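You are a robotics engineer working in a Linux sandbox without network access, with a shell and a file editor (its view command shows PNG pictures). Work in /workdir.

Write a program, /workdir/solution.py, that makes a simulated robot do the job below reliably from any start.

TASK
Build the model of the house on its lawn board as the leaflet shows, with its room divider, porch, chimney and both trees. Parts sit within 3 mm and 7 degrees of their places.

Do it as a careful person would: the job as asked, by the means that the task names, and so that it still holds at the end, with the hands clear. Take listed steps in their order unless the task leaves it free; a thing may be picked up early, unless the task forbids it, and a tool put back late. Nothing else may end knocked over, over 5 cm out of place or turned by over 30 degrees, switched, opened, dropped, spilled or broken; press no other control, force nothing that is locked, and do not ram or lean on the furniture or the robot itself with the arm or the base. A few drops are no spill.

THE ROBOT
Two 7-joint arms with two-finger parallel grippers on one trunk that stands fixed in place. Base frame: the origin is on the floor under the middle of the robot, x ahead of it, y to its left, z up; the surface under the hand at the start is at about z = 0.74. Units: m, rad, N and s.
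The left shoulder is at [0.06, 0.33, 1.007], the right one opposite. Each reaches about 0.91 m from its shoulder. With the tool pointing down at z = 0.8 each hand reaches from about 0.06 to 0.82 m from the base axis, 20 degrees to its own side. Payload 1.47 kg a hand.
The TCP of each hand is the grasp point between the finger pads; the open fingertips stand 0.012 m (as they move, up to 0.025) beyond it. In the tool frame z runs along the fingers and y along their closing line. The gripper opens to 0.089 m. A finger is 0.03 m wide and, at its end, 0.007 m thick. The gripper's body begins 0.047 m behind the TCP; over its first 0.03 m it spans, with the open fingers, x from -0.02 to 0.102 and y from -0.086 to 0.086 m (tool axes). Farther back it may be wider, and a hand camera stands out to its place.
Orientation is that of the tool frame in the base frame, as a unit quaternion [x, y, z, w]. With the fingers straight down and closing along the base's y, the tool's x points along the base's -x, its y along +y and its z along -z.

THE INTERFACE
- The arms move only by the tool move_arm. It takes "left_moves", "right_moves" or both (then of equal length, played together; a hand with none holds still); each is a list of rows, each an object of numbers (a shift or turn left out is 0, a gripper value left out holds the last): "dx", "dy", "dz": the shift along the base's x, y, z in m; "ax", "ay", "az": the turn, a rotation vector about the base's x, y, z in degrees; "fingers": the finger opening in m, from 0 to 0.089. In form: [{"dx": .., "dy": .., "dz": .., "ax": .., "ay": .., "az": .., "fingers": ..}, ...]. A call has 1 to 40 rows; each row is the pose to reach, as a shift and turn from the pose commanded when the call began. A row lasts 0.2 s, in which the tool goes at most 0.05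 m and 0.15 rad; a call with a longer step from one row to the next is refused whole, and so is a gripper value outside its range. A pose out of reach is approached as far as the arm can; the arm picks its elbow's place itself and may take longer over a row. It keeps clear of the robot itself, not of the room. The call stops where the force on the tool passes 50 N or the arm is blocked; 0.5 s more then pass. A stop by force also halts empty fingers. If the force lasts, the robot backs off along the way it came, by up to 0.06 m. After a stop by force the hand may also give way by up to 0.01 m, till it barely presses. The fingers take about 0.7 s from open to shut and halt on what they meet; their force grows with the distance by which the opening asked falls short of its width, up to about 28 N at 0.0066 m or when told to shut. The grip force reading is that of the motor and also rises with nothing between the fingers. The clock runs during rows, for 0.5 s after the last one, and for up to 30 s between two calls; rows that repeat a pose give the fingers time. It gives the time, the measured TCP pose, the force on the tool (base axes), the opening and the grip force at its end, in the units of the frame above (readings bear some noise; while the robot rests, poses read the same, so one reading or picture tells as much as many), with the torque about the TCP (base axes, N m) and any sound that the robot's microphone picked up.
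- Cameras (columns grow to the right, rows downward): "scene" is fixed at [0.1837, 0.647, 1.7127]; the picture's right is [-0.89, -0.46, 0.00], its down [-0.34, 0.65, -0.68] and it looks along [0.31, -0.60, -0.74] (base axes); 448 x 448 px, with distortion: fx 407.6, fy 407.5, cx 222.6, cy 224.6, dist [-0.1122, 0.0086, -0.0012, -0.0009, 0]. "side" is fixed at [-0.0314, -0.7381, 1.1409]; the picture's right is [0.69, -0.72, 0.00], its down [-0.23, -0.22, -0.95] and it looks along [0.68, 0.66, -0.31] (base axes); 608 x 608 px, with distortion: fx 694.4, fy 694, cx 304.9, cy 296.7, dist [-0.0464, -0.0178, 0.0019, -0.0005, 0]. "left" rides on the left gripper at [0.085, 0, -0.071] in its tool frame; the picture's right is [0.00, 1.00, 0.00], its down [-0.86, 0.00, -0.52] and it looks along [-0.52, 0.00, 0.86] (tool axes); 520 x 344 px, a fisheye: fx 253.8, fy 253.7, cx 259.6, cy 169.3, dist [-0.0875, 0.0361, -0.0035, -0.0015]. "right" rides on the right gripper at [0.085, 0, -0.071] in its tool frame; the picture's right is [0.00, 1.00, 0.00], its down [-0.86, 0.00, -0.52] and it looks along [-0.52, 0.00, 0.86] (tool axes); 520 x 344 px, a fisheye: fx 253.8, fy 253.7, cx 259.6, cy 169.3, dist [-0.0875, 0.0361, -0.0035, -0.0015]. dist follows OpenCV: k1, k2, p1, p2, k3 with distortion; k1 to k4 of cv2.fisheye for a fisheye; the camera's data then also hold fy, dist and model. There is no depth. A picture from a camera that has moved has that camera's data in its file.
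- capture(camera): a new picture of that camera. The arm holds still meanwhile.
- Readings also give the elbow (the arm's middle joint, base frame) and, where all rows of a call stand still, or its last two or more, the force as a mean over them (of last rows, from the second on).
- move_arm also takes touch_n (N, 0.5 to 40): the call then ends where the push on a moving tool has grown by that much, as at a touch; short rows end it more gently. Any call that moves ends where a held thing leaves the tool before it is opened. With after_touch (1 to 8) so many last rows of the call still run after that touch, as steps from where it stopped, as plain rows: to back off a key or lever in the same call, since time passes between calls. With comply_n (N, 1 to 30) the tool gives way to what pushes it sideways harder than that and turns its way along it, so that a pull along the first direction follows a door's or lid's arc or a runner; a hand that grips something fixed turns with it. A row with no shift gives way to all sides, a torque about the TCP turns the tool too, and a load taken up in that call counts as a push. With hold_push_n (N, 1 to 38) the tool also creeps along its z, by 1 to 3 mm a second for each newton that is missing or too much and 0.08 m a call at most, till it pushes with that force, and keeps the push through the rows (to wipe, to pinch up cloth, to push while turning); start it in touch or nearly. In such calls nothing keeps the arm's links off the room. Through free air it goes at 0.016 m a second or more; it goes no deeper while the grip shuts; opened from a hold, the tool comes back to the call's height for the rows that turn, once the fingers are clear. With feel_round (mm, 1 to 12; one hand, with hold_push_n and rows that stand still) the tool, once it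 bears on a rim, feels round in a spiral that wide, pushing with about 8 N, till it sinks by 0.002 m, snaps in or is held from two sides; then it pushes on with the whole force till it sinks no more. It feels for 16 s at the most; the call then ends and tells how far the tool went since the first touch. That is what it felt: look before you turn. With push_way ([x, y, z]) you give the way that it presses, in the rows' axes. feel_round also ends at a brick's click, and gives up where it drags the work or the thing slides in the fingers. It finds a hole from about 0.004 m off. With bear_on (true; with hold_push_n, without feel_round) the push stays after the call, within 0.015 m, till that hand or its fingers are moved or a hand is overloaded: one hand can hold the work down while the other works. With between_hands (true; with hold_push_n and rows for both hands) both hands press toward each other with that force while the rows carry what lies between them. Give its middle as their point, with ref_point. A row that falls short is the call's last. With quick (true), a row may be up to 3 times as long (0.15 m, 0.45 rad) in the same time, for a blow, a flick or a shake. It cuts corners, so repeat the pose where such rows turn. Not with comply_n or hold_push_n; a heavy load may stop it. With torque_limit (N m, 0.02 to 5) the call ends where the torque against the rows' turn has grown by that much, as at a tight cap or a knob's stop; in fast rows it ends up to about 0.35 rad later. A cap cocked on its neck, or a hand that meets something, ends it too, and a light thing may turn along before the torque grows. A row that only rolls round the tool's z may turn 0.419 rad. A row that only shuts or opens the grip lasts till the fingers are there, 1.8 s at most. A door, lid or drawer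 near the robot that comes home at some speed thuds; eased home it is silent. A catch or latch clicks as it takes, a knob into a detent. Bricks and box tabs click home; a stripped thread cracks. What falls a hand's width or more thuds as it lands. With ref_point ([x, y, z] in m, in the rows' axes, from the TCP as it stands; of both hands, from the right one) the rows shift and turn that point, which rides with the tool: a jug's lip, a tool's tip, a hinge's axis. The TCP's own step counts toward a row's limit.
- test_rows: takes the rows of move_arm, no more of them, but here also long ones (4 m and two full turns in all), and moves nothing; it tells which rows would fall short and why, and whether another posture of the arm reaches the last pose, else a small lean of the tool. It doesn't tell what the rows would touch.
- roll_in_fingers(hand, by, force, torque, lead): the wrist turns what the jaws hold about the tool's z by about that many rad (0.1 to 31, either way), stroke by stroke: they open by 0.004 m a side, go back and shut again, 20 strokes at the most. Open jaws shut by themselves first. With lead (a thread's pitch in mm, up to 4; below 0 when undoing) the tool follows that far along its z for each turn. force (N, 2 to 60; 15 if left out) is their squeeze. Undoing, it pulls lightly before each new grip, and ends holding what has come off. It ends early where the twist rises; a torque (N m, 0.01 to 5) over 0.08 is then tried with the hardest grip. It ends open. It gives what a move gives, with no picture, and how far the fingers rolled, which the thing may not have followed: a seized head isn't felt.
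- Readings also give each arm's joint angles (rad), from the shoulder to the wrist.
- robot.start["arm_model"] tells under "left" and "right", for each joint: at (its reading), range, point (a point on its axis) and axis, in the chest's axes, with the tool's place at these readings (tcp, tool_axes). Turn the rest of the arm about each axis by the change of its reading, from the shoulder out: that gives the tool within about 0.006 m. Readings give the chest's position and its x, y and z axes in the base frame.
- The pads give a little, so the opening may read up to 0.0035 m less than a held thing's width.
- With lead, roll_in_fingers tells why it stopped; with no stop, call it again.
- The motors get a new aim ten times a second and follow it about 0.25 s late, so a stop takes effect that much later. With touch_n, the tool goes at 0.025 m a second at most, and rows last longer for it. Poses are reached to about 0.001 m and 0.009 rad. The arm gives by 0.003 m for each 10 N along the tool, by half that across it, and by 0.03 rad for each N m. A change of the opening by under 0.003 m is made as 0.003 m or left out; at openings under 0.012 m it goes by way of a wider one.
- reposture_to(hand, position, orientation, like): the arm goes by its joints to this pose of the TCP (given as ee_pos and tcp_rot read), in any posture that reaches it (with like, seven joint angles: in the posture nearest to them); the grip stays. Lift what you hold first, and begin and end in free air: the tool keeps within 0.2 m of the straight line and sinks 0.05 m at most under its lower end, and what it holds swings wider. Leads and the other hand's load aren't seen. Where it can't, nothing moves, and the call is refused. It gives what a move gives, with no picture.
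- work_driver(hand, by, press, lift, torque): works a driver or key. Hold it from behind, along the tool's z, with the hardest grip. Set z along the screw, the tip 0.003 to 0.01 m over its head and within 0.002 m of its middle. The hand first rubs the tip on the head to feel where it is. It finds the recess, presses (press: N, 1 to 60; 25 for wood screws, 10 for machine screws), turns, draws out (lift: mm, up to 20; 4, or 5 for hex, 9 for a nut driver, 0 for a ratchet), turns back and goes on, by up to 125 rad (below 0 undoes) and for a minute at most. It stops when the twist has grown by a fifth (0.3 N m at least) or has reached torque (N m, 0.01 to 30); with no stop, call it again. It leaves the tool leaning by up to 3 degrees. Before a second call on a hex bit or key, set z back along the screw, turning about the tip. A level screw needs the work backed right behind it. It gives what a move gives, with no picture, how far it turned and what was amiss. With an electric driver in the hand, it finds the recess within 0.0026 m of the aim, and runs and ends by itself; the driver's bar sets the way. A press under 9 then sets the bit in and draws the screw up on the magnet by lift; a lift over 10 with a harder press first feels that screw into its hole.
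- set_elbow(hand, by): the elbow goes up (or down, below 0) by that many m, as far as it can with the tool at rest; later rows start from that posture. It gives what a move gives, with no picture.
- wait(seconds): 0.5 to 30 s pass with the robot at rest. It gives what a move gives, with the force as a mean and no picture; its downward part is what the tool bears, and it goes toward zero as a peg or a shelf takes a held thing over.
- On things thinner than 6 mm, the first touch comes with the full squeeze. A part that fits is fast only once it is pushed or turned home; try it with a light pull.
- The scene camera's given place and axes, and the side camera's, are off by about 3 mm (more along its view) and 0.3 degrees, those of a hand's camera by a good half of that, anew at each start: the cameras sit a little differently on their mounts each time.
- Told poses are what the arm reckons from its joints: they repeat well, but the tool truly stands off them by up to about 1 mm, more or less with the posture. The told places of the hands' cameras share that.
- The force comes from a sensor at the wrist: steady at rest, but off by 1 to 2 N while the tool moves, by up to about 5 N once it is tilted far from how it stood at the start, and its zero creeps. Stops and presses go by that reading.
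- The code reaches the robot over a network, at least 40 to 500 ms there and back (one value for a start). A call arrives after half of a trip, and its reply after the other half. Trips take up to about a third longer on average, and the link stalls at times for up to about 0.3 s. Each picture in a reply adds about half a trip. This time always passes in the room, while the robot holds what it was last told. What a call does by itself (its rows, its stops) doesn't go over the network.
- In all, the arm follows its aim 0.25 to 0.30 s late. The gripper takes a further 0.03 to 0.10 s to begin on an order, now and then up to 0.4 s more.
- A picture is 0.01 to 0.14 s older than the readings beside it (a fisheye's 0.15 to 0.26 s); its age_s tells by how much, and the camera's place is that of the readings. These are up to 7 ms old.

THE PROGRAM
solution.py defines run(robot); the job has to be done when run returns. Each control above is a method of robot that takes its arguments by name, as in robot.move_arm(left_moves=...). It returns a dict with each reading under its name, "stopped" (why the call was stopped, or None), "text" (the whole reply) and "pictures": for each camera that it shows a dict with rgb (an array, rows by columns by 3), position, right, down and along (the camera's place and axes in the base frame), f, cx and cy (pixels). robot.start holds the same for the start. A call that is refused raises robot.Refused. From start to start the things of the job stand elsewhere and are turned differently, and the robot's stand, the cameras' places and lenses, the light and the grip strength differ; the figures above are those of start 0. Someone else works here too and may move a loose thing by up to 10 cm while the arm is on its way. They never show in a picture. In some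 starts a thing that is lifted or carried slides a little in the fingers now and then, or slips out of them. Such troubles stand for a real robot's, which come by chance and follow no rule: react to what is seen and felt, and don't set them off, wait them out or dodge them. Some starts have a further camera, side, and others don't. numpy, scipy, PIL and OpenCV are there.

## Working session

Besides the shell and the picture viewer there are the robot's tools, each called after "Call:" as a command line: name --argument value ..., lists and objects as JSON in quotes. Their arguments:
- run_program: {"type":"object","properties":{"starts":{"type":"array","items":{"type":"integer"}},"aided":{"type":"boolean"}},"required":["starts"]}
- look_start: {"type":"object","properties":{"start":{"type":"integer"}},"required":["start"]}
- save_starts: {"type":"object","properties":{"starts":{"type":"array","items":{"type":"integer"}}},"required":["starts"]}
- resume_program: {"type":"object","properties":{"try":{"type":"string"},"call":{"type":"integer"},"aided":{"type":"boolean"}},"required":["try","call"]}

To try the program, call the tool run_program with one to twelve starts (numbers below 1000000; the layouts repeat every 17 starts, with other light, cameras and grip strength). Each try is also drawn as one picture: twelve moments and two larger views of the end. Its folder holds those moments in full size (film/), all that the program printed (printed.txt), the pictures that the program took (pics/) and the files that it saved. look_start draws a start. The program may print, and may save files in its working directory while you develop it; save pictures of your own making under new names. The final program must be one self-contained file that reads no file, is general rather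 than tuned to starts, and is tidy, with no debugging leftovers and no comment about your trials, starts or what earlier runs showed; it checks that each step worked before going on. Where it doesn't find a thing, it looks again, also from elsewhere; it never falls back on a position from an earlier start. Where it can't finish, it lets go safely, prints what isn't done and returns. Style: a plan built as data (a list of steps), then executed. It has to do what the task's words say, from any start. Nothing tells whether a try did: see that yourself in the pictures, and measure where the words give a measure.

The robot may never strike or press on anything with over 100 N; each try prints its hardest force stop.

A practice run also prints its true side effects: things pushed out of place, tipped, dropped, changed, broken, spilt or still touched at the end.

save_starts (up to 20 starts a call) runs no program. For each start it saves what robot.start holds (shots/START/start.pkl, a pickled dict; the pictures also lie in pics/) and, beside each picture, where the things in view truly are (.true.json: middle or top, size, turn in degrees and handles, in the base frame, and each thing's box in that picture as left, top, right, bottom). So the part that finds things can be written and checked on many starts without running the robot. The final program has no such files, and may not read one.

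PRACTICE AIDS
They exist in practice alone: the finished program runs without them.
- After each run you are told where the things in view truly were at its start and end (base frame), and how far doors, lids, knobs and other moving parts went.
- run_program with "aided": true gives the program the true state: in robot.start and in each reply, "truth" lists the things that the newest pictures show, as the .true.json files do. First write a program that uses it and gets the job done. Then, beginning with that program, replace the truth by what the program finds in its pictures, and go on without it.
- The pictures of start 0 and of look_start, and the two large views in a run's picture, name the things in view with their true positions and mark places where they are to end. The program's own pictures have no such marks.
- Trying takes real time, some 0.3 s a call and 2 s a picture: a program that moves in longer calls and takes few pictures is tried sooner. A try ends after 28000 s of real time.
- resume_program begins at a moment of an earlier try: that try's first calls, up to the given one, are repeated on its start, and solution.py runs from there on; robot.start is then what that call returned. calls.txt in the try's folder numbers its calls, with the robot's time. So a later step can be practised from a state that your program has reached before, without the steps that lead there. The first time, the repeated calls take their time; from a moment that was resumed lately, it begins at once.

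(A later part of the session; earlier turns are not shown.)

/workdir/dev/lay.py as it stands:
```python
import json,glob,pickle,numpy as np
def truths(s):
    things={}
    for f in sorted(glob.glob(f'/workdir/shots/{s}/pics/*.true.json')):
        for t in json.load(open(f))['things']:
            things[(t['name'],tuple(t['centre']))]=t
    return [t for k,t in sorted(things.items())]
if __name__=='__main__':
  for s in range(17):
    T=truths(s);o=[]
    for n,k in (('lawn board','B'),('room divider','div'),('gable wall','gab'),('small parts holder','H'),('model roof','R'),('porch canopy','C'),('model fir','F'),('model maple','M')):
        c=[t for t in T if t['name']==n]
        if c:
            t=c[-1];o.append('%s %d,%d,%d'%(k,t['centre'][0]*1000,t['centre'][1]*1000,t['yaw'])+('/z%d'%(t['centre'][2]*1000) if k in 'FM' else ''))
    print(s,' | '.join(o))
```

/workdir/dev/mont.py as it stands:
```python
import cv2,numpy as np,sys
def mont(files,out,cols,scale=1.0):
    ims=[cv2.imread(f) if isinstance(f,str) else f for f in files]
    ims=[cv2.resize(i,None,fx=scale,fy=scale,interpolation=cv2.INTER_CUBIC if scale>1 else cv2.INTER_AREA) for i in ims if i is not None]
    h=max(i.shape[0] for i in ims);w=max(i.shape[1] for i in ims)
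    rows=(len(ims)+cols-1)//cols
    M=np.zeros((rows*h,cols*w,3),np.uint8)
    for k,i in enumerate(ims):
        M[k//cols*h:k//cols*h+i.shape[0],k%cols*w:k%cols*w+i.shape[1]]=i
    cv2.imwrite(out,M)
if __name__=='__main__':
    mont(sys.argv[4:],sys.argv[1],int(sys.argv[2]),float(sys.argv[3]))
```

View /workdir/view/a.png

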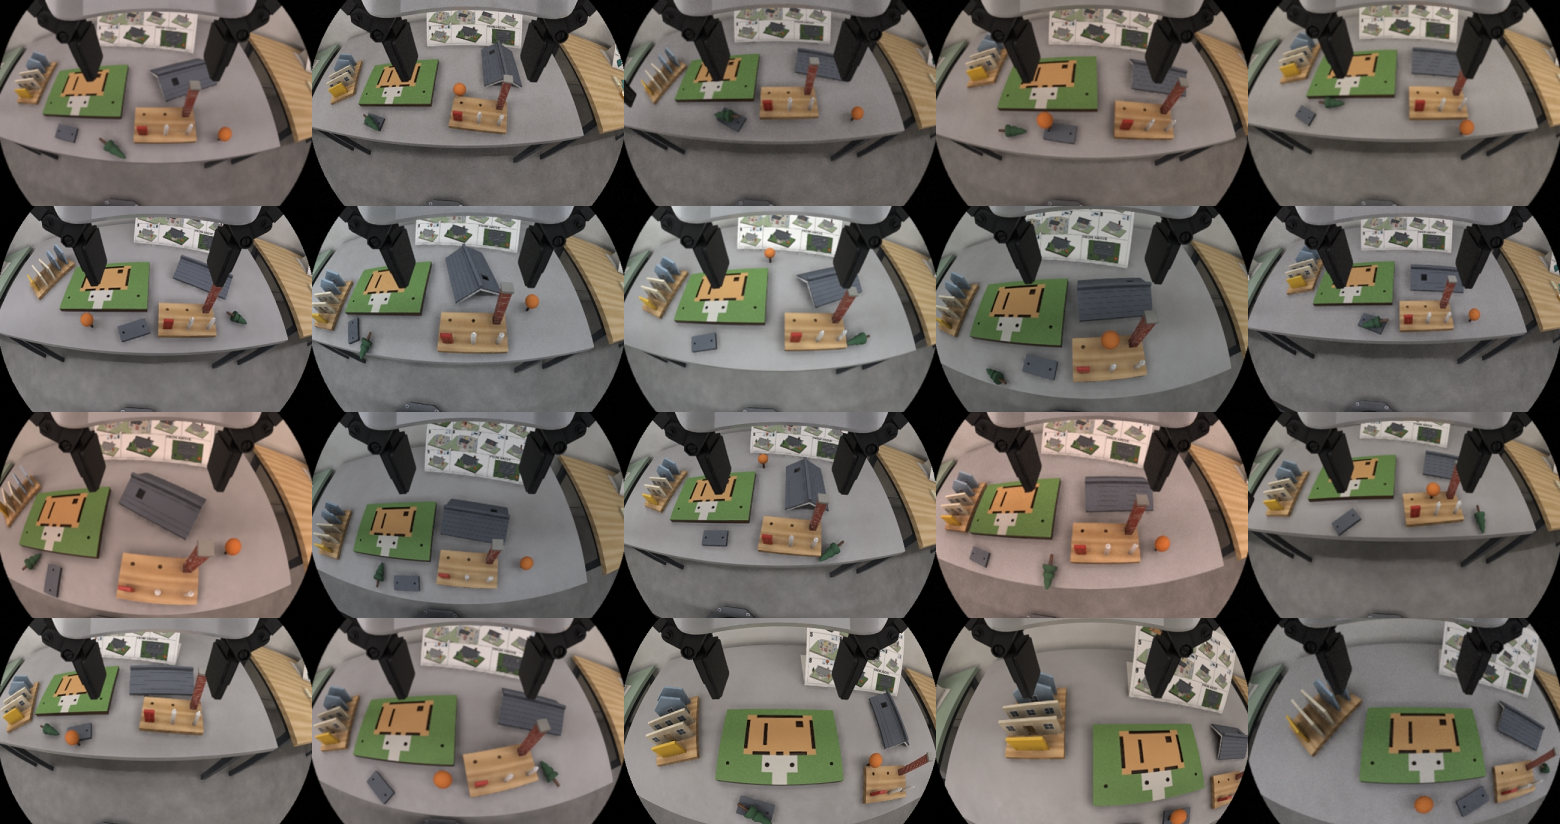

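```bash
mkdir -p /workdir/src && cd /workdir && cat > src/1_geometry.py <<'E'
"""Builds the model house on its lawn board, in the order of the leaflet.

The program keeps a small 3D model of every part, fits these models to the pictures of the
two hand cameras, and plans each grasp against them.  Lengths are in metres, except in the
part drawings and wherever MM stands beside a number.
"""
import itertools
from dataclasses import dataclass

import cv2
import numpy as np
from scipy.spatial import ConvexHull
from scipy.spatial.transform import Rotation

MM = 1e-3
X, Y, Z = np.eye(3)
HANDS = ("left", "right")


class Trouble(Exception):
    """A step did not work out as planned."""


# ---------------------------------------------------------------------------- geometry

def unit(vectors):
    return vectors / (np.linalg.norm(vectors, axis=-1, keepdims=True) + 1e-12)


def turn(vectors):
    """Rotation matrices of rotation vectors."""
    return Rotation.from_rotvec(vectors).as_matrix()


def turn_vector(matrices):
    return Rotation.from_matrix(matrices).as_rotvec()


def about(axis, degrees):
    return turn(np.radians(degrees) * np.asarray(axis, float))


def pose(position=(0, 0, 0), rotation=np.eye(3)):
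    matrix = np.eye(4)
    matrix[:3, :3], matrix[:3, 3] = rotation, position
    return matrix


def inverse(frame):
    return pose(-frame[:3, :3].T @ frame[:3, 3], frame[:3, :3].T)


def apply(frame, points):
    return points @ frame[:3, :3].T + frame[:3, 3]


def shifted(frame, shift):
    return pose(frame[:3, 3] + shift, frame[:3, :3])


def turned(frame, rotation, pivot):
    return pose(pivot + rotation @ (frame[:3, 3] - pivot), rotation @ frame[:3, :3])


def between(first, second, share):
    rotation = turn(share * turn_vector(second[:3, :3] @ first[:3, :3].T)) @ first[:3, :3]
    return pose((1 - share) * first[:3, 3] + share * second[:3, 3], rotation)


def gap(first, second):
    """Distance and angle in degrees between two poses."""
    angle = np.linalg.norm(turn_vector(second[:3, :3] @ first[:3, :3].T))
    return np.linalg.norm(second[:3, 3] - first[:3, 3]), np.degrees(angle)


def slant(first, second):
    """Angle in degrees between two unit vectors."""
    return np.degrees(np.arccos(np.clip(first @ second, -1, 1)))


def swing(first, second):
    """The smallest rotation that takes one unit vector to another."""
    return about(unit(np.cross(first, second)), slant(first, second))


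class Solid:
    """A convex body of one colour, given by its corners in millimetres."""

    def __init__(self, corners, colour):
        self.corners, self.colour = np.array(corners, float) * MM, colour
        hull = ConvexHull(self.corners)
        normals = hull.equations[:, :3]
        kinds, face = np.unique(np.argmax(normals @ normals.T > 0.99999, axis=1), return_inverse=True)
        self.planes = hull.equations[kinds]
        self.triangles, self.normals = self.corners[hull.simplices], normals
        self.edges = [(*self.corners[np.delete(hull.simplices[i], k)], normals[i], normals[j])
                      for i, others in enumerate(hull.neighbors) for k, j in enumerate(others)
                      if face[i] < face[j]]


def box(xs, ys, zs, colour):
    return Solid(list(itertools.product(xs, ys, zs)), colour)


def plate(outline, ys, colour):
    """A plate with this outline in x and z."""
    return Solid([(x, y, z) for x, z in outline for y in ys], colour)


def lathe(profile, colour, middle=(0, 0), sides=20):
    """A round body from pairs of radius and height."""
    angles = np.arange(sides) * 2 * np.pi / sides
    return Solid([(middle[0] + r * np.cos(a), middle[1] + r * np.sin(a), z)
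                  for r, z in profile for a in angles], colour)


class Shape:
    """A union of solids, with points along its edges and on its surface."""

    def __init__(self, solids, spacing=3 * MM):
        self.planes = np.vstack([solid.planes for solid in solids])
        counts = [len(solid.planes) for solid in solids]
        self.firsts = np.cumsum([0] + counts[:-1])
        self.owner = np.repeat(np.arange(len(solids)), counts)
        self.colours = np.array([COLOUR_NAMES.index(solid.colour) for solid in solids])
        corners = np.vstack([solid.corners for solid in solids])
        self.hull = corners[ConvexHull(corners).vertices]
        self.middle = (corners.min(0) + corners.max(0)) / 2
        self.radius = np.linalg.norm(corners - self.middle, axis=1).max()
        random = np.random.default_rng(0)
        self._sample_edges(solids, spacing, random)
        self._sample_surface(solids, spacing, random)

    def _sample_edges(self, solids, spacing, random):
        rows = []
        for start, end, first, second in (edge for solid in solids for edge in solid.edges):
            length = np.linalg.norm(end - start)
            count = max(1, round(length / spacing * 2))
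            for share in (np.arange(count) + 0.5) / count:
                rows.append([*(start + share * (end - start)), *unit(end - start), *first, *second,
                             length / count * random.random() ** -1])
        rows = np.array(rows)
        rows = rows[self.depth(rows[:, :3]) > -0.3 * MM]
        self.edge_points, self.edge_ways = rows[:, :3], rows[:, 3:6]
        self.edge_normals, self.edge_rank = (rows[:, 6:9], rows[:, 9:12]), rows[:, 12]
        self.edge_sharp = np.sum(rows[:, 6:9] * rows[:, 9:12], axis=1) < 0.8

    def _sample_surface(self, solids, spacing, random):
        triangles = np.vstack([solid.triangles for solid in solids])
        normals = np.vstack([solid.normals for solid in solids])
        colours = np.repeat(self.colours, [len(solid.triangles) for solid in solids])
        sides = triangles[:, 1:] - triangles[:, :1]
        areas = np.linalg.norm(np.cross(sides[:, 0], sides[:, 1]), axis=1) / 2
        count = max(600, int(areas.sum() / spacing ** 2))
        chosen = random.choice(len(areas), count, p=areas / areas.sum())
        points = np.einsum("nk,nkd->nd", random.dirichlet(np.ones(3), count), triangles[chosen])
        outer = self.depth(points + 0.01 * MM * normals[chosen]) > 0
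        self.points, self.normals = points[outer], normals[chosen][outer]
        self.point_colours, self.area = colours[chosen][outer], areas.sum() * outer.mean()
        self.cloud = np.vstack([self.points, self.edge_points[self.edge_sharp][::2], self.hull])

    def depth(self, points):
        """Roughly how far the points lie outside the shape; below zero they are inside."""
        heights = points @ self.planes[:, :3].T + self.planes[:, 3]
        return np.maximum.reduceat(heights, self.firsts, axis=1).min(axis=1)

    def cast(self, origin, ways):
        """Distance, colour and surface normal where rays from one origin meet the shape."""
        slopes = ways @ self.planes[:, :3].T
        slopes[slopes == 0] = 1e-12
        reach = -(self.planes[:, :3] @ origin + self.planes[:, 3]) / slopes
        entries = np.where(slopes < 0, reach, -np.inf)
        enter = np.maximum.reduceat(entries, self.firsts, axis=1)
        leave = np.minimum.reduceat(np.where(slopes > 0, reach, np.inf), self.firsts, axis=1)
        enter[(enter > leave) | (enter < 0)] = np.inf
        solid = enter.argmin(axis=1)
        plane = np.where(self.owner == solid[:, None], entries, -np.inf).argmax(axis=1)
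        return enter.min(axis=1), self.colours[solid], self.planes[plane, :3]
E
cat > src/2_models.py <<'E'


# ---------------------------------------------------------------------------- the kit

# Mean and spread of log(red / green), log(blue / green) and log brightness, against the table.
COLOURS = {
    "table": (0.0, 0.0, 0.0, 0.03, 0.03, 0.2),
    "lawn": (-0.35, -0.7, -0.3, 0.1, 0.1, 0.3),
    "soil": (0.3, -0.2, -1.2, 0.2, 0.2, 0.4),
    "floor": (0.3, -0.5, 0.0, 0.1, 0.1, 0.3),
    "white": (0.0, 0.0, 0.2, 0.1, 0.1, 0.3),
    "hole": (0.2, -0.2, -1.2, 0.2, 0.2, 0.5),
    "wood": (0.3, -0.4, -0.1, 0.1, 0.1, 0.3),
    "yellow": (0.3, -1.2, -0.1, 0.1, 0.3, 0.3),
    "cream": (0.05, -0.15, 0.0, 0.1, 0.1, 0.3),
    "blue": (-0.2, 0.15, -0.2, 0.1, 0.1, 0.3),
    "pane": (-0.1, 0.1, -0.6, 0.1, 0.1, 0.3),
    "red": (0.9, -0.1, -0.7, 0.2, 0.1, 0.3),
    "brick": (0.5, -0.1, -0.6, 0.2, 0.1, 0.3),
    "stone": (0.0, 0.0, -0.2, 0.1, 0.1, 0.3),
    "slate": (-0.05, 0.1, -0.6, 0.1, 0.1, 0.3),
    "orange": (0.7, -0.8, -0.3, 0.1, 0.2, 0.3),
    "bark": (0.3, -0.3, -0.9, 0.1, 0.1, 0.3),
    "needles": (-0.4, -0.3, -0.9, 0.1, 0.1, 0.3),
    "black": (0.0, 0.0, -1.6, 0.1, 0.1, 0.4),
    "paper": (0.0, 0.0, 0.2, 0.1, 0.1, 0.3),
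}
COLOUR_NAMES = list(COLOURS)

FOOT = 8            # how deep a foot goes into its slot
BOARD_HEIGHT = 20
STAND_HEIGHT = 18
PITCH = 36 / 55     # slope of the roof


def patch(xs, ys, colour, layer=1, top=0):
    """A coloured rectangle on a level face."""
    return box(xs, ys, (top - 1, top + 0.02 * layer), colour)


def bore(middle, radius, top=0):
    return lathe([(radius, top - 1), (radius, top + 0.06)], "hole", middle, sides=12)


def slot(middle, length, width=8):
    (x, y), a, b = middle, length / 2 + 0.25, width / 2 + 0.25
    return patch((x - a, x + a), (y - b, y + b), "hole", layer=3)


def tab(middle, length, width=8, colour="wood", height=FOOT + 1):
    rings = [(-1, 0), (0, 3), (0, height)]
    return Solid([(middle + i * (length / 2 + less), j * (width / 2 + less), z)
                  for less, z in rings for i in (-1, 1) for j in (-1, 1)], colour)


def window(x):
    return [box((x - 13, x + 13), (-4.1, 4.1), (34, 62), "white"),
            box((x - 11.5, x + 11.5), (-4.15, 4.15), (35.5, 60.5), "pane")]


def trunk(radius, height, colour):
    return lathe([(radius - 1, 0), (radius, 3), (radius, height)], colour)


def board_shape():
    solids = [box((-150, 150), (-100, 100), (-BOARD_HEIGHT, 0), "soil"),
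              patch((-150, 150), (-100, 100), "lawn"), patch((-85, 85), (-30, 80), "floor", 2),
              patch((-40, 40), (-72, -30), "white", 2), patch((-16, 16), (-100, -72), "white", 2),
              slot((0, 76), 119), slot((0, -26), 16), slot((-35, 25), 8, 59), slot((50, 53), 18, 18)]
    for side in (-1, 1):
        solids += [slot((81 * side, 25), 8, 80), slot((42.5 * side, -26), 40),
                   bore((28 * side, -54), 5.25), bore((122 * side, -55), 4.25)]
    return Shape(solids, spacing=5 * MM)


def roof_shape():
    solids = [box((-96, 96), (-5, 5), (48, 63), "slate")]
    for side in (-1, 1):
        def slab(xs, ys, lower, upper, colour):
            return Solid([(x, side * y, 46.5 - PITCH * y + z)
                          for x in xs for y in ys for z in (lower, upper)], colour)
        solids.append(slab((-96, 96), (0, 66), 0, 6.5, "slate"))
        solids += [slab((end * 86, end * 89), (0, 62), -6, 1, "white") for end in (-1, 1)]
        if side > 0:
            solids.append(slab((40, 60), (18, 38), 5, 6.6, "hole"))
    return Shape(solids, spacing=4 * MM)


def make_shapes():
    ball = [(19 * np.sin(a), 44 - 19 * np.cos(a)) for a in np.linspace(0.15, np.pi - 0.15, 10)]
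    return {
        "board": board_shape(),
        "rack": Shape([box((-82, 82), (-110, 110), (-STAND_HEIGHT, 0), "wood"),
                       slot((0, -88), 59), slot((-42.5, -44), 40), slot((42.5, -44), 40),
                       slot((0, 0), 119), slot((0, 44), 80), slot((0, 88), 80)], spacing=5 * MM),
        "holder": Shape([box((-80, 80), (-50, 50), (-STAND_HEIGHT, 0), "wood"),
                         slot((-56, -28), 16), bore((0, -28), 5.25), bore((56, -28), 5.25),
                         bore((-56, 28), 4.25), bore((0, 28), 4.25), slot((56, 28), 18, 18)],
                        spacing=4 * MM),
        "divider": Shape([box((-46.5, 46.5), (-4, 4), (FOOT, 68), "yellow"), tab(0, 59)]),
        "door": Shape([box((-12, 12), (-4, 4), (FOOT, 52), "red"), tab(0, 16)], spacing=2 * MM),
        "doorway wall": Shape([box((-76.5, -13), (-4, 4), (FOOT, 75), "cream"),
                               box((13, 76.5), (-4, 4), (FOOT, 75), "cream"),
                               box((-20, 20), (-4, 4), (54, 75), "cream"),
                               tab(-42.5, 40), tab(42.5, 40), *window(-54), *window(54)]),
        "window wall": Shape([box((-76.5, 76.5), (-4, 4), (FOOT, 75), "cream"), tab(0, 119),
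                              *window(-54), *window(0), *window(54)]),
        "gable": Shape([plate([(-55, FOOT), (55, FOOT), (55, 75), (0, 111), (-55, 75)], (-4, 4), "blue"),
                        tab(0, 80), *window(0)]),
        "column": Shape([trunk(5, 56, "white"), lathe([(2.3, 55), (2.3, 64)], "white", sides=12)],
                        spacing=2 * MM),
        "canopy": Shape([box((-40, 40), (-23, 23), (0, 10), "slate")]
                        + [lathe([(2.7, -0.06), (2.7, 10.06)], "hole", (x, 0), 12) for x in (-28, 28)]),
        "roof": roof_shape(),
        "chimney": Shape([tab(0, 18, 18, "brick", 131), box((-11, 11), (-11, 11), (130, 136), "stone")]),
        "maple": Shape([trunk(4, 28, "bark"), lathe(ball, "orange", sides=24)], spacing=2 * MM),
        "fir": Shape([trunk(4, 28, "bark"),
                      lathe([(17, 27), (17, 31), (8, 48)], "needles"),
                      lathe([(14, 45), (14, 48), (6, 64)], "needles"),
                      lathe([(10, 61), (10, 63), (1.5, 85)], "needles")], spacing=2 * MM),
    }


SHAPES = make_shapes()


class Thing:
    """Something on the table, and where it is believed to be."""

    def __init__(self, name, shape, frame=None):
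        self.name, self.shape, self.frame = name, shape, frame

    @property
    def middle(self):
        return apply(self.frame, self.shape.middle)
E
cat > dev/build.py <<'E'
import glob,sys
def source(upto=9,extra=()):
    return ''.join(open(f).read() for f in sorted(glob.glob('/workdir/src/[0-9]_*.py')) if int(f.split('/')[-1][0])<=upto)+''.join('\n\n'+open(f).read() for f in extra)
def load(upto=9):
    import types
    m=types.ModuleType('sol');sys.modules['sol']=m
    open('/tmp/sol_%d.py'%upto,'w').write(source(upto))
    exec(compile(source(upto),'/tmp/sol_%d.py'%upto,'exec'),m.__dict__);return m
if __name__=='__main__':
    open('/workdir/solution.py','w').write(source(9,sys.argv[1:]))
E
cd dev; python3 -c "
import build,time
t=time.time();S=build.load();print(time.time()-t)
for k,s in S.SHAPES.items(): print(k,len(s.planes),len(s.edge_points),len(s.points),len(s.cloud),s.middle)
"
cd ..; python3 - <<'E'
import sys,cv2
sys.path.insert(0,'dev')
from mont import mont
import numpy as np
def c(f,x0,y0,x1,y1,s):
    im=cv2.imread(f)[::-1,::-1][y0:y1,x0:x1].astype(float)
    im=np.clip(255*(im/255)**0.6,0,255).astype(np.uint8)
    return cv2.resize(im,None,fx=s,fy=s,interpolation=cv2.INTER_CUBIC)
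mont([c('runs/002_start0/board_top.png',60,0,260,170,4),c('runs/005_start0/column_held.png',160,0,360,170,4),c('runs/005_start0/fir_above.png',160,110,360,280,4),c('runs/005_start0/roof_edge.png',140,80,390,260,3.2)],'view/a.png',2)
E
```

```text
0.8166866302490234
board 134 2489 5611 6880 [ 0.       0.      -0.00997]
rack 42 1016 3447 3973 [ 0.       0.      -0.00897]
holder 74 664 2582 2936 [ 0.       0.      -0.00897]
divider 16 702 1630 1953 [0.    0.    0.034]
door 16 460 887 1109 [0.    0.    0.026]
doorway wall 62 1854 2745 3632 [0.     0.     0.0375]
window wall 52 1938 2899 3808 [0.     0.     0.0375]
gable 29 1157 2553 3100 [0.     0.     0.0555]
column 56 1328 587 695 [0.    0.    0.032]
canopy 34 412 1095 1337 [0.    0.    0.005]
roof 48 1564 4592 5390 [0.         0.         0.03145909]
chimney 16 576 1200 1480 [0.    0.    0.068]
maple 260 2528 1265 1463 [0.         0.         0.03139333]
fir 168 2360 1490 1750 [0.     0.     0.0425]
```

View /workdir/view/a.png

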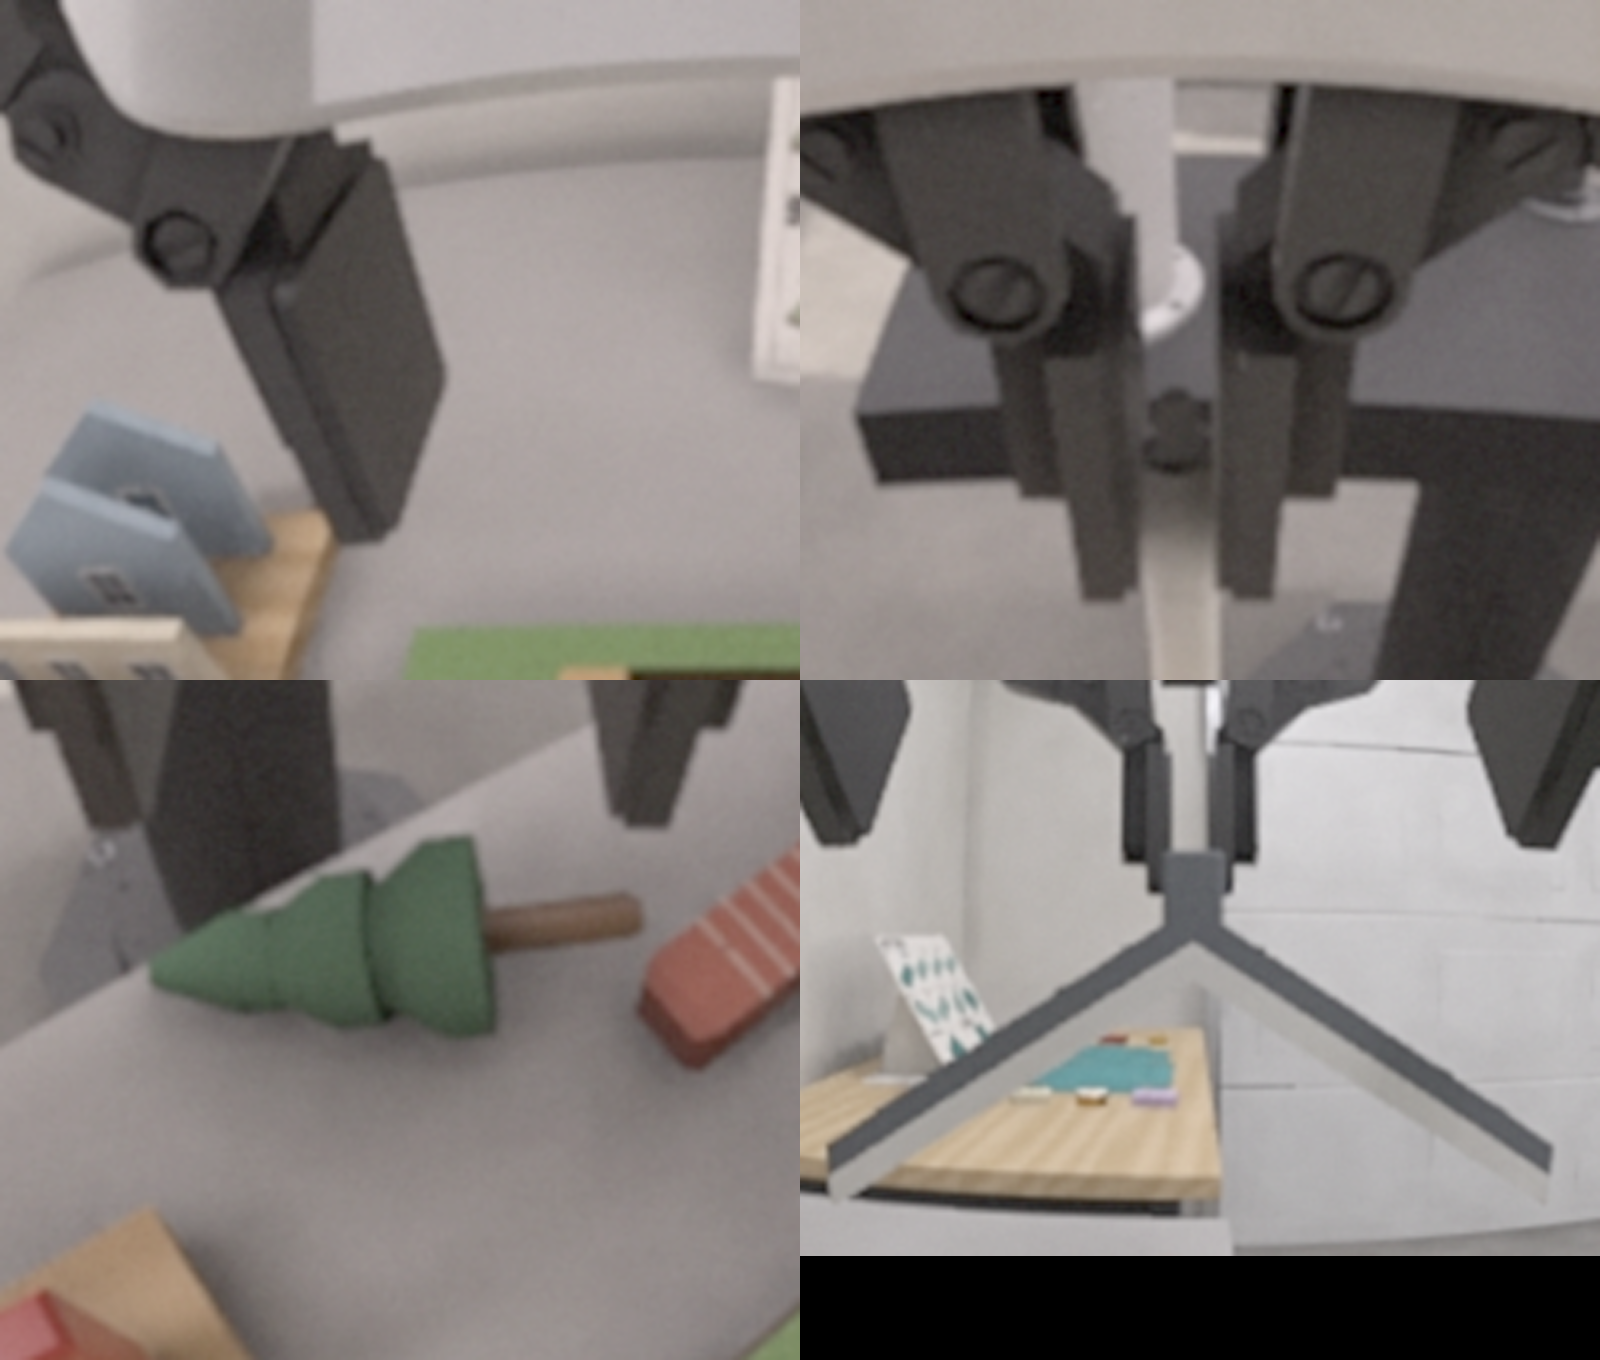

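```bash
cd /workdir; python3 - <<'E'
import pickle,numpy as np,glob
from scipy.spatial.transform import Rotation as R
np.set_printoptions(precision=4,suppress=True,linewidth=200)
for s in range(6):
  for h in ('left','right'):
    o=[]
    for k in range(4):
        d=pickle.load(open(f'runs/006_start{s}/{h}{k}.pkl','rb'));p=d['pic'];l=d['last']
        T=R.from_quat(l[h+'_tcp_rot']).as_matrix();C=np.array([p['right'],p['down'],p['along']]).T
        o.append(np.r_[1000*T.T@(np.array(p['position'])-l[h+'_ee_pos']),T.T@C[:,2],(T.T@C[:,0])[[0,2]]])
    print(s,h,np.mean(o,0),np.std(o,0))
print(l[h+'_tcp_rot'],l[h+'_ee_pos'],{k:v for k,v in p.items() if k!='rgb'})
for s in range(17):
    d=pickle.load(open(f'shots/{s}/start.pkl','rb'))
    print(s,[(d['pictures'][h]['f'],d['pictures'][h]['cx'],d['pictures'][h]['dist'][0]) for h in ('left','right')],d['left_ee_pos'],d['right_ee_pos'],d['chest position'])
E
```

```text
0 left [ 85.2376   0.2321 -69.7259  -0.518   -0.0005   0.8554   0.0007   0.0011] [0.2091 0.2459 0.0678 0.0005 0.001  0.0003 0.0013 0.0007]
0 right [ 85.5291  -0.264  -69.5898  -0.5182   0.0005   0.8553   0.0007  -0.0002] [0.3194 0.1787 0.1321 0.0007 0.0006 0.0004 0.0005 0.0008]
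1 left [ 84.8305   0.0573 -69.9871  -0.5183   0.0003   0.8552   0.0014   0.0004] [0.128  0.116  0.1429 0.0003 0.0005 0.0002 0.0007 0.0009]
1 right [ 84.8147   0.2165 -69.8897  -0.5181   0.0019   0.8553   0.0017  -0.0012] [0.3211 0.1963 0.1662 0.0006 0.0006 0.0004 0.0005 0.0006]
2 left [ 84.8912  -0.0689 -69.7057  -0.5177  -0.0002   0.8556  -0.0006  -0.0001] [0.1977 0.198  0.2419 0.0007 0.0009 0.0004 0.0006 0.001 ]
2 right [ 84.4888   0.1106 -69.909   -0.5176  -0.0003   0.8556  -0.0014  -0.0005] [0.2546 0.0446 0.2774 0.0005 0.0005 0.0003 0.0006 0.0006]
3 left [ 85.1876   0.2399 -69.9526  -0.5148  -0.0025   0.8573  -0.0022   0.0016] [0.1905 0.0441 0.1834 0.0004 0.0012 0.0002 0.0009 0.0013]
3 right [ 85.3149  -0.426  -70.1945  -0.5156  -0.002    0.8569  -0.0021   0.0011] [0.0857 0.1864 0.1563 0.0016 0.0005 0.0009 0.0009 0.001 ]
4 left [ 85.2561  -0.2105 -69.7022  -0.5187  -0.0001   0.855    0.0001   0.0001] [0.23   0.0755 0.2034 0.001  0.0009 0.0006 0.0011 0.0006]
4 right [ 84.7831  -0.7468 -69.8968  -0.5175   0.0022   0.8557   0.0022  -0.0012] [0.0703 0.1053 0.2388 0.0004 0.0022 0.0002 0.0032 0.001 ]
5 left [ 84.9146   0.1225 -69.9188  -0.5163  -0.0008   0.8564   0.0002   0.0011] [0.2224 0.1459 0.3369 0.0004 0.0004 0.0002 0.0003 0.0006]
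5 right [ 84.7481   0.1023 -69.8326  -0.5164  -0.0005   0.8564  -0.0007   0.0001] [0.1789 0.1979 0.1717 0.0008 0.0003 0.0005 0.0004 0.0003]
[0.002, 1.0, -0.001, 0.0] [0.4199, -0.1, 1.0202] {'position': array([ 0.3354, -0.0995,  1.0901]), 'right': array([ 0.005 ,  1.    , -0.0018]), 'down': array([ 0.8566, -0.0033,  0.516 ]), 'along': array([ 0.516 , -0.0042, -0.8566]), 'f': 253.8, 'cx': 259.6, 'cy': 169.3, 'fy': 253.7, 'dist': array([-0.0875,  0.0361, -0.0035, -0.0015]), 'model': 'fisheye', 'age_s': 0.175}
0 [(253.8, 259.6, np.float64(-0.0875)), (253.8, 259.6, np.float64(-0.0875))] [0.4775, 0.6331, 1.0195] [0.4363, -0.2437, 1.0469] [0.0001, -0.0, 1.0069]
1 [(253.8, 259.6, np.float64(-0.0875)), (253.8, 259.6, np.float64(-0.0875))] [0.3299, 0.6259, 1.0718] [0.4335, -0.1639, 1.0664] [-0.0001, 0.0001, 1.007]
2 [(253.8, 259.6, np.float64(-0.0875)), (253.8, 259.6, np.float64(-0.0875))] [0.4375, 0.1508, 0.9869] [0.4264, -0.1797, 1.0466] [-0.0001, -0.0, 1.0069]
3 [(253.8, 259.6, np.float64(-0.0875)), (253.8, 259.6, np.float64(-0.0875))] [0.4692, 0.6448, 0.9948] [0.4231, -0.1876, 1.0205] [0.0001, -0.0001, 1.007]
4 [(253.8, 259.6, np.float64(-0.0875)), (253.8, 259.6, np.float64(-0.0875))] [0.4658, 0.6492, 0.9971] [0.4272, -0.1772, 1.0312] [0.0001, -0.0, 1.007]
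5 [(253.8, 259.6, np.float64(-0.0875)), (253.8, 259.6, np.float64(-0.0875))] [0.3951, 0.2398, 1.0898] [0.4454, -0.1257, 1.0452] [0.0001, 0.0001, 1.0071]
6 [(253.8, 259.6, np.float64(-0.0875)), (253.8, 259.6, np.float64(-0.0875))] [0.3888, 0.0408, 1.0901] [0.4253, -0.3226, 1.0103] [-0.0003, -0.0001, 1.007]
7 [(253.8, 259.6, np.float64(-0.0875)), (253.8, 259.6, np.float64(-0.0875))] [0.3461, 0.6103, 1.03] [0.4409, -0.1408, 1.0321] [0.0, -0.0001, 1.007]
8 [(253.8, 259.6, np.float64(-0.0875)), (253.8, 259.6, np.float64(-0.0875))] [0.4348, 0.1587, 0.9918] [0.4638, -0.1709, 1.0098] [0.0001, -0.0, 1.0072]
9 [(253.8, 259.6, np.float64(-0.0875)), (253.8, 259.6, np.float64(-0.0875))] [0.4958, 0.607, 1.015] [0.3968, -0.2385, 1.0799] [0.0001, -0.0002, 1.0069]
10 [(253.8, 259.6, np.float64(-0.0875)), (253.8, 259.6, np.float64(-0.0875))] [0.402, 0.5384, 1.0715] [0.4866, -0.331, 0.9884] [-0.0, 0.0001, 1.0072]
11 [(253.8, 259.6, np.float64(-0.0875)), (253.8, 259.6, np.float64(-0.0875))] [0.421, 0.1929, 1.0224] [0.4145, -0.2062, 1.0868] [0.0001, -0.0002, 1.007]
12 [(253.8, 259.6, np.float64(-0.0875)), (253.8, 259.6, np.float64(-0.0875))] [0.4013, 0.5398, 1.06] [0.4114, -0.3401, 1.0423] [-0.0001, -0.0, 1.0071]
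13 [(253.8, 259.6, np.float64(-0.0875)), (253.8, 259.6, np.float64(-0.0875))] [0.4609, 0.0402, 1.0116] [0.4766, -0.3497, 1.0157] [0.0002, 0.0, 1.0071]
14 [(253.8, 259.6, np.float64(-0.0875)), (253.8, 259.6, np.float64(-0.0875))] [0.4366, 0.1529, 1.0056] [0.4436, -0.1322, 1.0235] [0.0, -0.0001, 1.0071]
15 [(253.8, 259.6, np.float64(-0.0875)), (253.8, 259.6, np.float64(-0.0875))] [0.4864, 0.2203, 0.9942] [0.4877, -0.2821, 1.0047] [0.0, -0.0001, 1.007]
16 [(253.8, 259.6, np.float64(-0.0875)), (253.8, 259.6, np.float64(-0.0875))] [0.4831, 0.2279, 0.9843] [0.426, -0.1811, 1.0107] [0.0001, -0.0001, 1.007]
```

```bash
cd /workdir && cat > src/3_vision.py <<'E'


# ---------------------------------------------------------------------------- the gripper

def finger_reach(opening):
    """How far the fingertips stand beyond the TCP."""
    return np.sqrt(0.055 ** 2 - (opening / 2 - 0.009) ** 2) - 0.0292


def finger_shape(opening):
    """The two fingers in the tool's frame."""
    inner, tip = opening / 2 / MM, finger_reach(opening) / MM
    outline = [(-16, tip - 42), (16, tip - 42), (16, tip - 2.5), (13.5, tip), (-13.5, tip), (-16, tip - 2.5)]
    return Shape([solid for side in (-1, 1) for solid in (
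        plate(outline, (side * inner, side * (inner + 7)), "black"),
        box((-9, 9), (side * (inner + 6), side * (inner + 14)), (tip - 42, tip - 8), "black"))])


def gripper_boxes(opening):
    """Boxes around the fingers, knuckles, body, camera and wrist: lower and upper corners."""
    inner, tip = opening / 2 / MM, finger_reach(opening) / MM
    boxes = []
    for side in (-1, 1):
        for half, ys, zs in ((16, (0, 7), (tip - 42, tip)), (10, (0, 14), (tip - 42, tip - 8)),
                             (18, (3, 20), (tip - 58, tip - 41)), (18, (3, 34), (-50, tip - 52)),
                             (12, (3, 44), (-60, tip - 59))):
            low, high = sorted(side * (inner + y) for y in ys)
            boxes.append([(-half, low, zs[0]), (half, high, zs[1])])
    boxes += [[(-22, -58, -75), (22, 58, -46)], [(-38, -58, -140), (38, 58, -70)],
              [(66, -24, -98), (106, 24, -56)], [(30, -10, -135), (85, 10, -85)],
              [(-68, -24, -135), (-30, 24, -95)], [(-48, -48, -290), (48, 48, -135)]]
    return np.array(boxes) * MM


def gripper_shade(opening):
    """All of the gripper that can hide something from its own camera, fingers apart."""
    boxes = gripper_boxes(opening)[[2, 3, 4, 7, 8, 9, 10, 11]] / MM
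    return Shape([box(*zip(*corners), "black") for corners in boxes], spacing=20 * MM)


# ---------------------------------------------------------------------------- vision

COLOUR_TABLE = np.array(list(COLOURS.values()))
TABLE_COLOUR, UNKNOWN = COLOUR_NAMES.index("table"), -1
COARSE = 2          # pixels to a cell of the colour maps


class View:
    """One picture of a hand camera."""

    def __init__(self, picture, correction):
        axes = np.array([picture["right"], picture["down"], picture["along"]]).T
        self.camera = pose(picture["position"], Rotation.from_matrix(axes).as_matrix()) @ correction
        self.image = np.asarray(picture["rgb"], np.float32)
        self.focal = np.array([picture["f"], picture.get("fy", picture["f"])])
        self.centre = np.array([picture["cx"], picture["cy"]])
        self.distortion = np.append(np.asarray(picture["dist"])[::-1], 1)
        self.grey, self.table, self.gripper, self.tool = None, None, [], None
        self._maps = None

    @property
    def origin(self):
        return self.camera[:3, 3]

    def project(self, points):
        local = (points - self.origin) @ self.camera[:3, :3]
        aside = np.hypot(local[..., 0], local[..., 1]) + 1e-12
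        angle = np.minimum(np.arctan2(aside, local[..., 2]), 1.5)
        scale = angle * np.polyval(self.distortion, angle ** 2) / aside
        return local[..., :2] * scale[..., None] * self.focal + self.centre

    def rays(self, pixels):
        flat = (pixels - self.centre) / self.focal
        bent = np.linalg.norm(flat, axis=-1, keepdims=True)
        angles = np.linspace(0, 1.5, 300)
        angle = np.interp(bent, angles * np.polyval(self.distortion, angles ** 2), angles)
        return np.concatenate([unit(flat) * np.sin(angle), np.cos(angle)], axis=-1) @ self.camera[:3, :3].T

    def shows(self, pixels, border=0):
        size = np.array(self.image.shape[1::-1]) - 1
        inside = np.all((pixels >= border) & (pixels <= size - border), axis=-1)
        return inside & (np.linalg.norm(pixels - self.centre, axis=-1) < 250 - border)

    def colours(self, pixels):
        maps = pixels.astype(np.float32)
        return cv2.remap(self.image, maps[..., 0], maps[..., 1], cv2.INTER_LINEAR,
                         borderMode=cv2.BORDER_REPLICATE)

    def tints(self, colours):
        logs = np.log(colours * (140 / self.grey) + 6) - np.log(146)
        return np.stack([logs[..., 0] - logs[..., 1], logs[..., 2] - logs[..., 1], logs.mean(axis=-1)], axis=-1)

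    def likeness(self, colours, kinds):
        """How much colours look like those of the kit, from 0 to 1."""
        table = COLOUR_TABLE[kinds]
        misfit = np.sum(((self.tints(colours) - table[..., :3]) / table[..., 3:]) ** 2, axis=-1)
        return np.where(kinds == UNKNOWN, 0.5, 1 / (1 + (misfit / 9) ** 2))

    def cast(self, rays, things):
        """Distance, colour and surface normal of what the model holds along these rays."""
        distance = np.where(rays[:, 2] < -0.05, (self.table - self.origin[2]) / np.minimum(rays[:, 2], -0.05), 9.0)
        colour = np.where(distance < 9, TABLE_COLOUR, UNKNOWN)
        normal = np.tile(Z, (len(rays), 1))
        for thing in (*things, *self.gripper):
            towards = thing.middle - self.origin
            near = np.flatnonzero(towards @ towards - np.maximum(rays @ towards, 0) ** 2 < thing.shape.radius ** 2)
            if len(near):
                rotation = thing.frame[:3, :3]
                reach, kind, facing = thing.shape.cast(apply(inverse(thing.frame), self.origin), rays[near] @ rotation)
                first = reach < distance[near]
                near = near[first]
                distance[near], normal[near] = reach[first], facing[first] @ rotation.T
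                colour[near] = UNKNOWN if thing.name == "knuckles" else kind[first]
        return distance, colour, normal

    def maps(self):
        """Rays of a coarse grid of pixels, and the likeness of each cell to each colour."""
        if self._maps is None:
            small = cv2.resize(self.image, None, fx=1 / COARSE, fy=1 / COARSE, interpolation=cv2.INTER_AREA)
            cells = np.stack(np.meshgrid(*map(np.arange, small.shape[1::-1])), axis=-1)
            pixels = (cells + 0.5) * COARSE - 0.5
            likeness = self.likeness(small[:, :, None], np.arange(len(COLOURS)))
            self._maps = self.rays(pixels), self.shows(pixels), likeness.astype(np.float32)
        return self._maps


def find_edges(view, thing, things, reach):
    """Points on a thing's visible edges, their sideways directions in pixels per metre, how many
    pixels that way the picture has its edge, and how much each can be trusted."""
    shape = thing.shape
    sight = apply(inverse(thing.frame), view.origin) - shape.edge_points
    first, second = (np.sum(normals * sight, axis=1) > 0 for normals in shape.edge_normals)
    span = np.linalg.norm(np.cross(shape.edge_ways, sight), axis=1) / np.sum(sight ** 2, axis=1)
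    spacing = 4 if shape.radius > 0.09 else 2
    keep = ((first != second) | (first & shape.edge_sharp)) & (shape.edge_rank * span * view.focal[0] > spacing)
    points, ways = apply(thing.frame, shape.edge_points[keep]), shape.edge_ways[keep] @ thing.frame[:3, :3].T
    keep = view.shows(view.project(points), 4)
    points, ways = points[keep], ways[keep]

    sight = points - view.origin
    distance = np.linalg.norm(sight, axis=1)
    aside = unit(np.cross(sight, ways))
    nudge = aside * (distance * 1.5 / view.focal[0])[:, None]
    hit = view.cast(unit(np.vstack([sight, sight - nudge, sight + nudge])), things)
    depth, kinds, normals = (np.split(values, 3) for values in hit)
    differ = (kinds[1] != kinds[2]) | (np.sum(normals[1] * normals[2], axis=1) < 0.8) \
        | (np.abs(depth[1] - depth[2]) > 0.01)
    keep = (depth[0] > distance - 0.5 * MM) & differ
    if not keep.any():
        return np.zeros((0, 3)), np.zeros((0, 3)), np.zeros(0), np.zeros(0), np.zeros(0, bool)
    points, ways, aside, before, after = (v[keep] for v in (points, ways, aside, kinds[1], kinds[2]))

    pixels = view.project(points)
    along = unit(view.project(points + 0.1 * MM * ways) - pixels)
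    across = along[:, ::-1] * [1, -1]
    scale = np.sum((view.project(points + 0.1 * MM * aside) - pixels) * across, axis=1) / (0.1 * MM)
    across *= np.sign(scale)[:, None]
    steps = np.arange(-reach - 2.5, reach + 2.6, 0.5)
    lines = pixels[:, None] + steps[:, None] * across[:, None]
    colours = sum(view.colours(lines + k * along[:, None]) for k in (-1, 0, 1)) / 3
    change = np.linalg.norm(colours[:, 4:] - colours[:, :-4], axis=2)
    lower, middle, upper = change[:, 2:-4], change[:, 3:-3], change[:, 4:-2]
    likely = (view.likeness(colours[:, :-10], before[:, None]) + 0.1) \
        * (view.likeness(colours[:, 10:], after[:, None]) + 0.1)
    worth = middle / (middle + 20) * np.sqrt(likely) * ((middle >= lower) & (middle > upper) & (middle > 5))
    best = np.arange(len(points)), np.argmax(worth / (1 + (steps[5:-5] / reach) ** 2), axis=1)
    finer = 0.25 * (lower - upper)[best] / np.minimum((lower + upper - 2 * middle)[best], -1e-6)
    offsets = steps[5:-5][best[1]] + np.clip(finer, -0.25, 0.25)
    return points, aside * np.abs(scale)[:, None], offsets, worth[best], before != after


@dataclass
class Match:
    """How well a fit agrees with the pictures."""
    support: float
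    count: int
    spread: np.ndarray

    @property
    def good(self):
        return self.support > 0.55 and self.count >= 12


def fit(group, views, things, shift, tilt, axes=np.eye(3), pivot=None, reaches=(6, 4, 2, 2)):
    """Moves a group of things as one until their edges lie on those in the pictures.

    shift (mm) and tilt (degrees) tell how far it is expected to be off, along and about the axes.
    """
    pivot = group[0].middle if pivot is None else pivot
    starts = [thing.frame for thing in group]
    things = [*group, *(thing for thing in things if thing not in group)]
    stiffness = np.diag(1 / np.r_[np.array(shift) * MM, np.radians(tilt)] ** 2)
    change, match = np.zeros(6), Match(0.0, 0, np.full(6, np.inf))
    for reach in reaches:
        found = [find_edges(view, thing, things, reach) for view in views for thing in group]
        points, ways, offsets, worth, distinct = map(np.concatenate, zip(*found))
        if len(points) < 6:
            return match
        slopes = np.hstack([ways @ axes, np.cross(points - pivot - axes @ change[:3], ways) @ axes])
        step = np.zeros(6)
        for width in np.geomspace(reach, max(0.7, reach / 4), 5):
            weights = worth / (1 + ((offsets - slopes @ step) / width) ** 2) ** 2
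            normal = slopes.T @ (slopes * weights[:, None]) + stiffness
            step = np.linalg.solve(normal, slopes.T @ (weights * offsets) - stiffness @ change)
        change += step
        for thing, start in zip(group, starts):
            thing.frame = shifted(turned(start, turn(axes @ change[3:]), pivot), axes @ change[:3])
        agree = (np.abs(offsets - slopes @ step) < 1.3) & (worth > 0.15)
        match = Match(agree[distinct].sum() / max(distinct.sum(), 1), int(distinct.sum()),
                      np.sqrt(np.diag(np.linalg.inv(normal))))
    return match
E
cat > dev/vis.py <<'E'
import build,pickle,numpy as np,cv2,functools
from mont import mont
from lay import truths
np.set_printoptions(precision=3,suppress=True,linewidth=200)
S=build.load(3)
fs=functools.lru_cache(None)(S.finger_shape);gs=functools.lru_cache(None)(S.gripper_shade)
def grey_of(v):
    g=np.stack(np.meshgrid(np.linspace(.45,.85,15),np.linspace(-.55,.55,30),[.74]),-1).reshape(-1,3)
    p=v.project(g);ok=v.shows(p,15)&(p[:,1]<200)
    c=v.colours(p[ok][None])[0]
    return np.median(c,0)
def view(f,corr=np.eye(4),grey=None,hand=None):
    d=pickle.load(open(f,'rb'));p=d['pic'];l=d['last']
    h=hand or min(S.HANDS,key=lambda h:np.linalg.norm(np.array(l[h+'_ee_pos'])-p['position']))
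    v=S.View(p,corr);v.table=0.74;v.hand=h
    v.tool=S.pose(l[h+'_ee_pos'],S.Rotation.from_quat(l[h+'_tcp_rot']).as_matrix());w=round(l[h+'_grip_width'],4)
    v.gripper=[S.Thing('fingers',fs(w),v.tool),S.Thing('knuckles',gs(w),v.tool)];v.w=w
    v.grey=grey_of(v) if grey is None else grey
    v.last=l;v.truth=d['rep'].get('truth')
    return v
NAMES={'lawn board':'board','room divider':'divider','doorway wall':'doorway wall','window wall':'window wall','gable wall':'gable','model door':'door','porch column':'column','model fir':'fir','model maple':'maple','model chimney':'chimney','porch canopy':'canopy','model roof':'roof','small parts holder':'holder'}
def world(T):
    out=[]
    for t in T:
        k=NAMES.get(t['name'],'rack' if 'rack' in t['name'] else None)
        if k is None: continue
        sh=S.SHAPES[k];R=S.about(S.Z,t['yaw'])
        if t['tilt']>45: R=R@S.about(S.Y,t['tilt'])
        out.append(S.Thing(k,sh,S.pose(np.array(t['centre'])-R@sh.middle,R)))
    return out
def draw(v,group,things,box=None,scale=3,reach=3,gamma=0.7,found=True):
    im=np.clip(255*(v.image[...,::-1]/255)**gamma,0,255).astype(np.uint8)
    pts=[]
    for t in group:
        P,W,o,w,d=S.find_edges(v,t,[*group,*[x for x in things if x not in group]],reach)
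        if len(P): pts.append((v.project(P),v.project(P+W*(o/np.sum(W*W,1))[:,None]),w))
    if box is None and pts:
        a=np.vstack([p[0] for p in pts]);box=[*np.maximum(a.min(0)-12,0).astype(int),*(a.max(0)+12).astype(int)]
    if box is None: box=[0,0,520,344]
    im=im[box[1]:box[3],box[0]:box[2]]
    if scale>20: scale=scale/max(im.shape[:2])
    im=cv2.resize(im,None,fx=scale,fy=scale,interpolation=cv2.INTER_CUBIC)
    for a,b,w in pts:
        for p,q,k in zip(a,b,w):
            f=lambda p:tuple(np.round(((p-box[:2]+0.5)*scale-0.5)*16).astype(int))
            if found and k>0.15: cv2.circle(im,f(q),14,(0,255,255),-1,cv2.LINE_AA,4)
            cv2.circle(im,f(p),14,(0,0,255) if k>0.15 else (255,0,255),-1,cv2.LINE_AA,4)
    return im[::-1,::-1].copy()
E
cd dev; cat > t3.py <<'E'
from vis import *
import time
ims=[]
for f in ('board_top','board_near'):
    v=view(f'../runs/002_start0/{f}.pkl');W=world(truths(0));b=[t for t in W if t.name=='board']
    t=time.time();m=S.fit(b,[v],W,(5,5,5),(1,1,1),reaches=(10,6,4,2,2));print(m,b[0].frame[:3,3],time.time()-t,v.grey)
    ims.append(draw(v,b,W,scale=790))
for f in ('board_top','fir'):
    v=view(f'../runs/002_start0/{f}.pkl');g=v.gripper[:1];t=g[0].frame
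    m=S.fit(g,[v],[],(3,3,3),(.2,.2,.2),pivot=v.origin,reaches=(10,6,4,2,2));print(m,(S.inverse(t)@g[0].frame)[:3,3]*1000)
    ims.append(draw(v,g,[],box=[330,200,450,320],scale=5))
mont(ims,'../view/a.png',2)
E
python3 t3.py
```

```text
Match(support=np.float64(0.6260869565217392), count=805, spread=array([0.   , 0.   , 0.001, 0.005, 0.005, 0.002])) [0.631 0.003 0.757] 0.06136131286621094 [121.466 109.703  90.447]
Match(support=np.float64(0.41797961075069506), count=1079, spread=array([0.   , 0.   , 0.   , 0.002, 0.002, 0.001])) [0.631 0.003 0.757] 0.0896599292755127 [83.    97.277 61.277]
Match(support=np.float64(0.5376344086021505), count=186, spread=array([0.   , 0.   , 0.   , 0.003, 0.003, 0.003])) [0.25  2.739 0.804]
Match(support=np.float64(0.4973544973544973), count=189, spread=array([0.   , 0.   , 0.   , 0.003, 0.003, 0.003])) [0.534 2.446 0.66 ]
```

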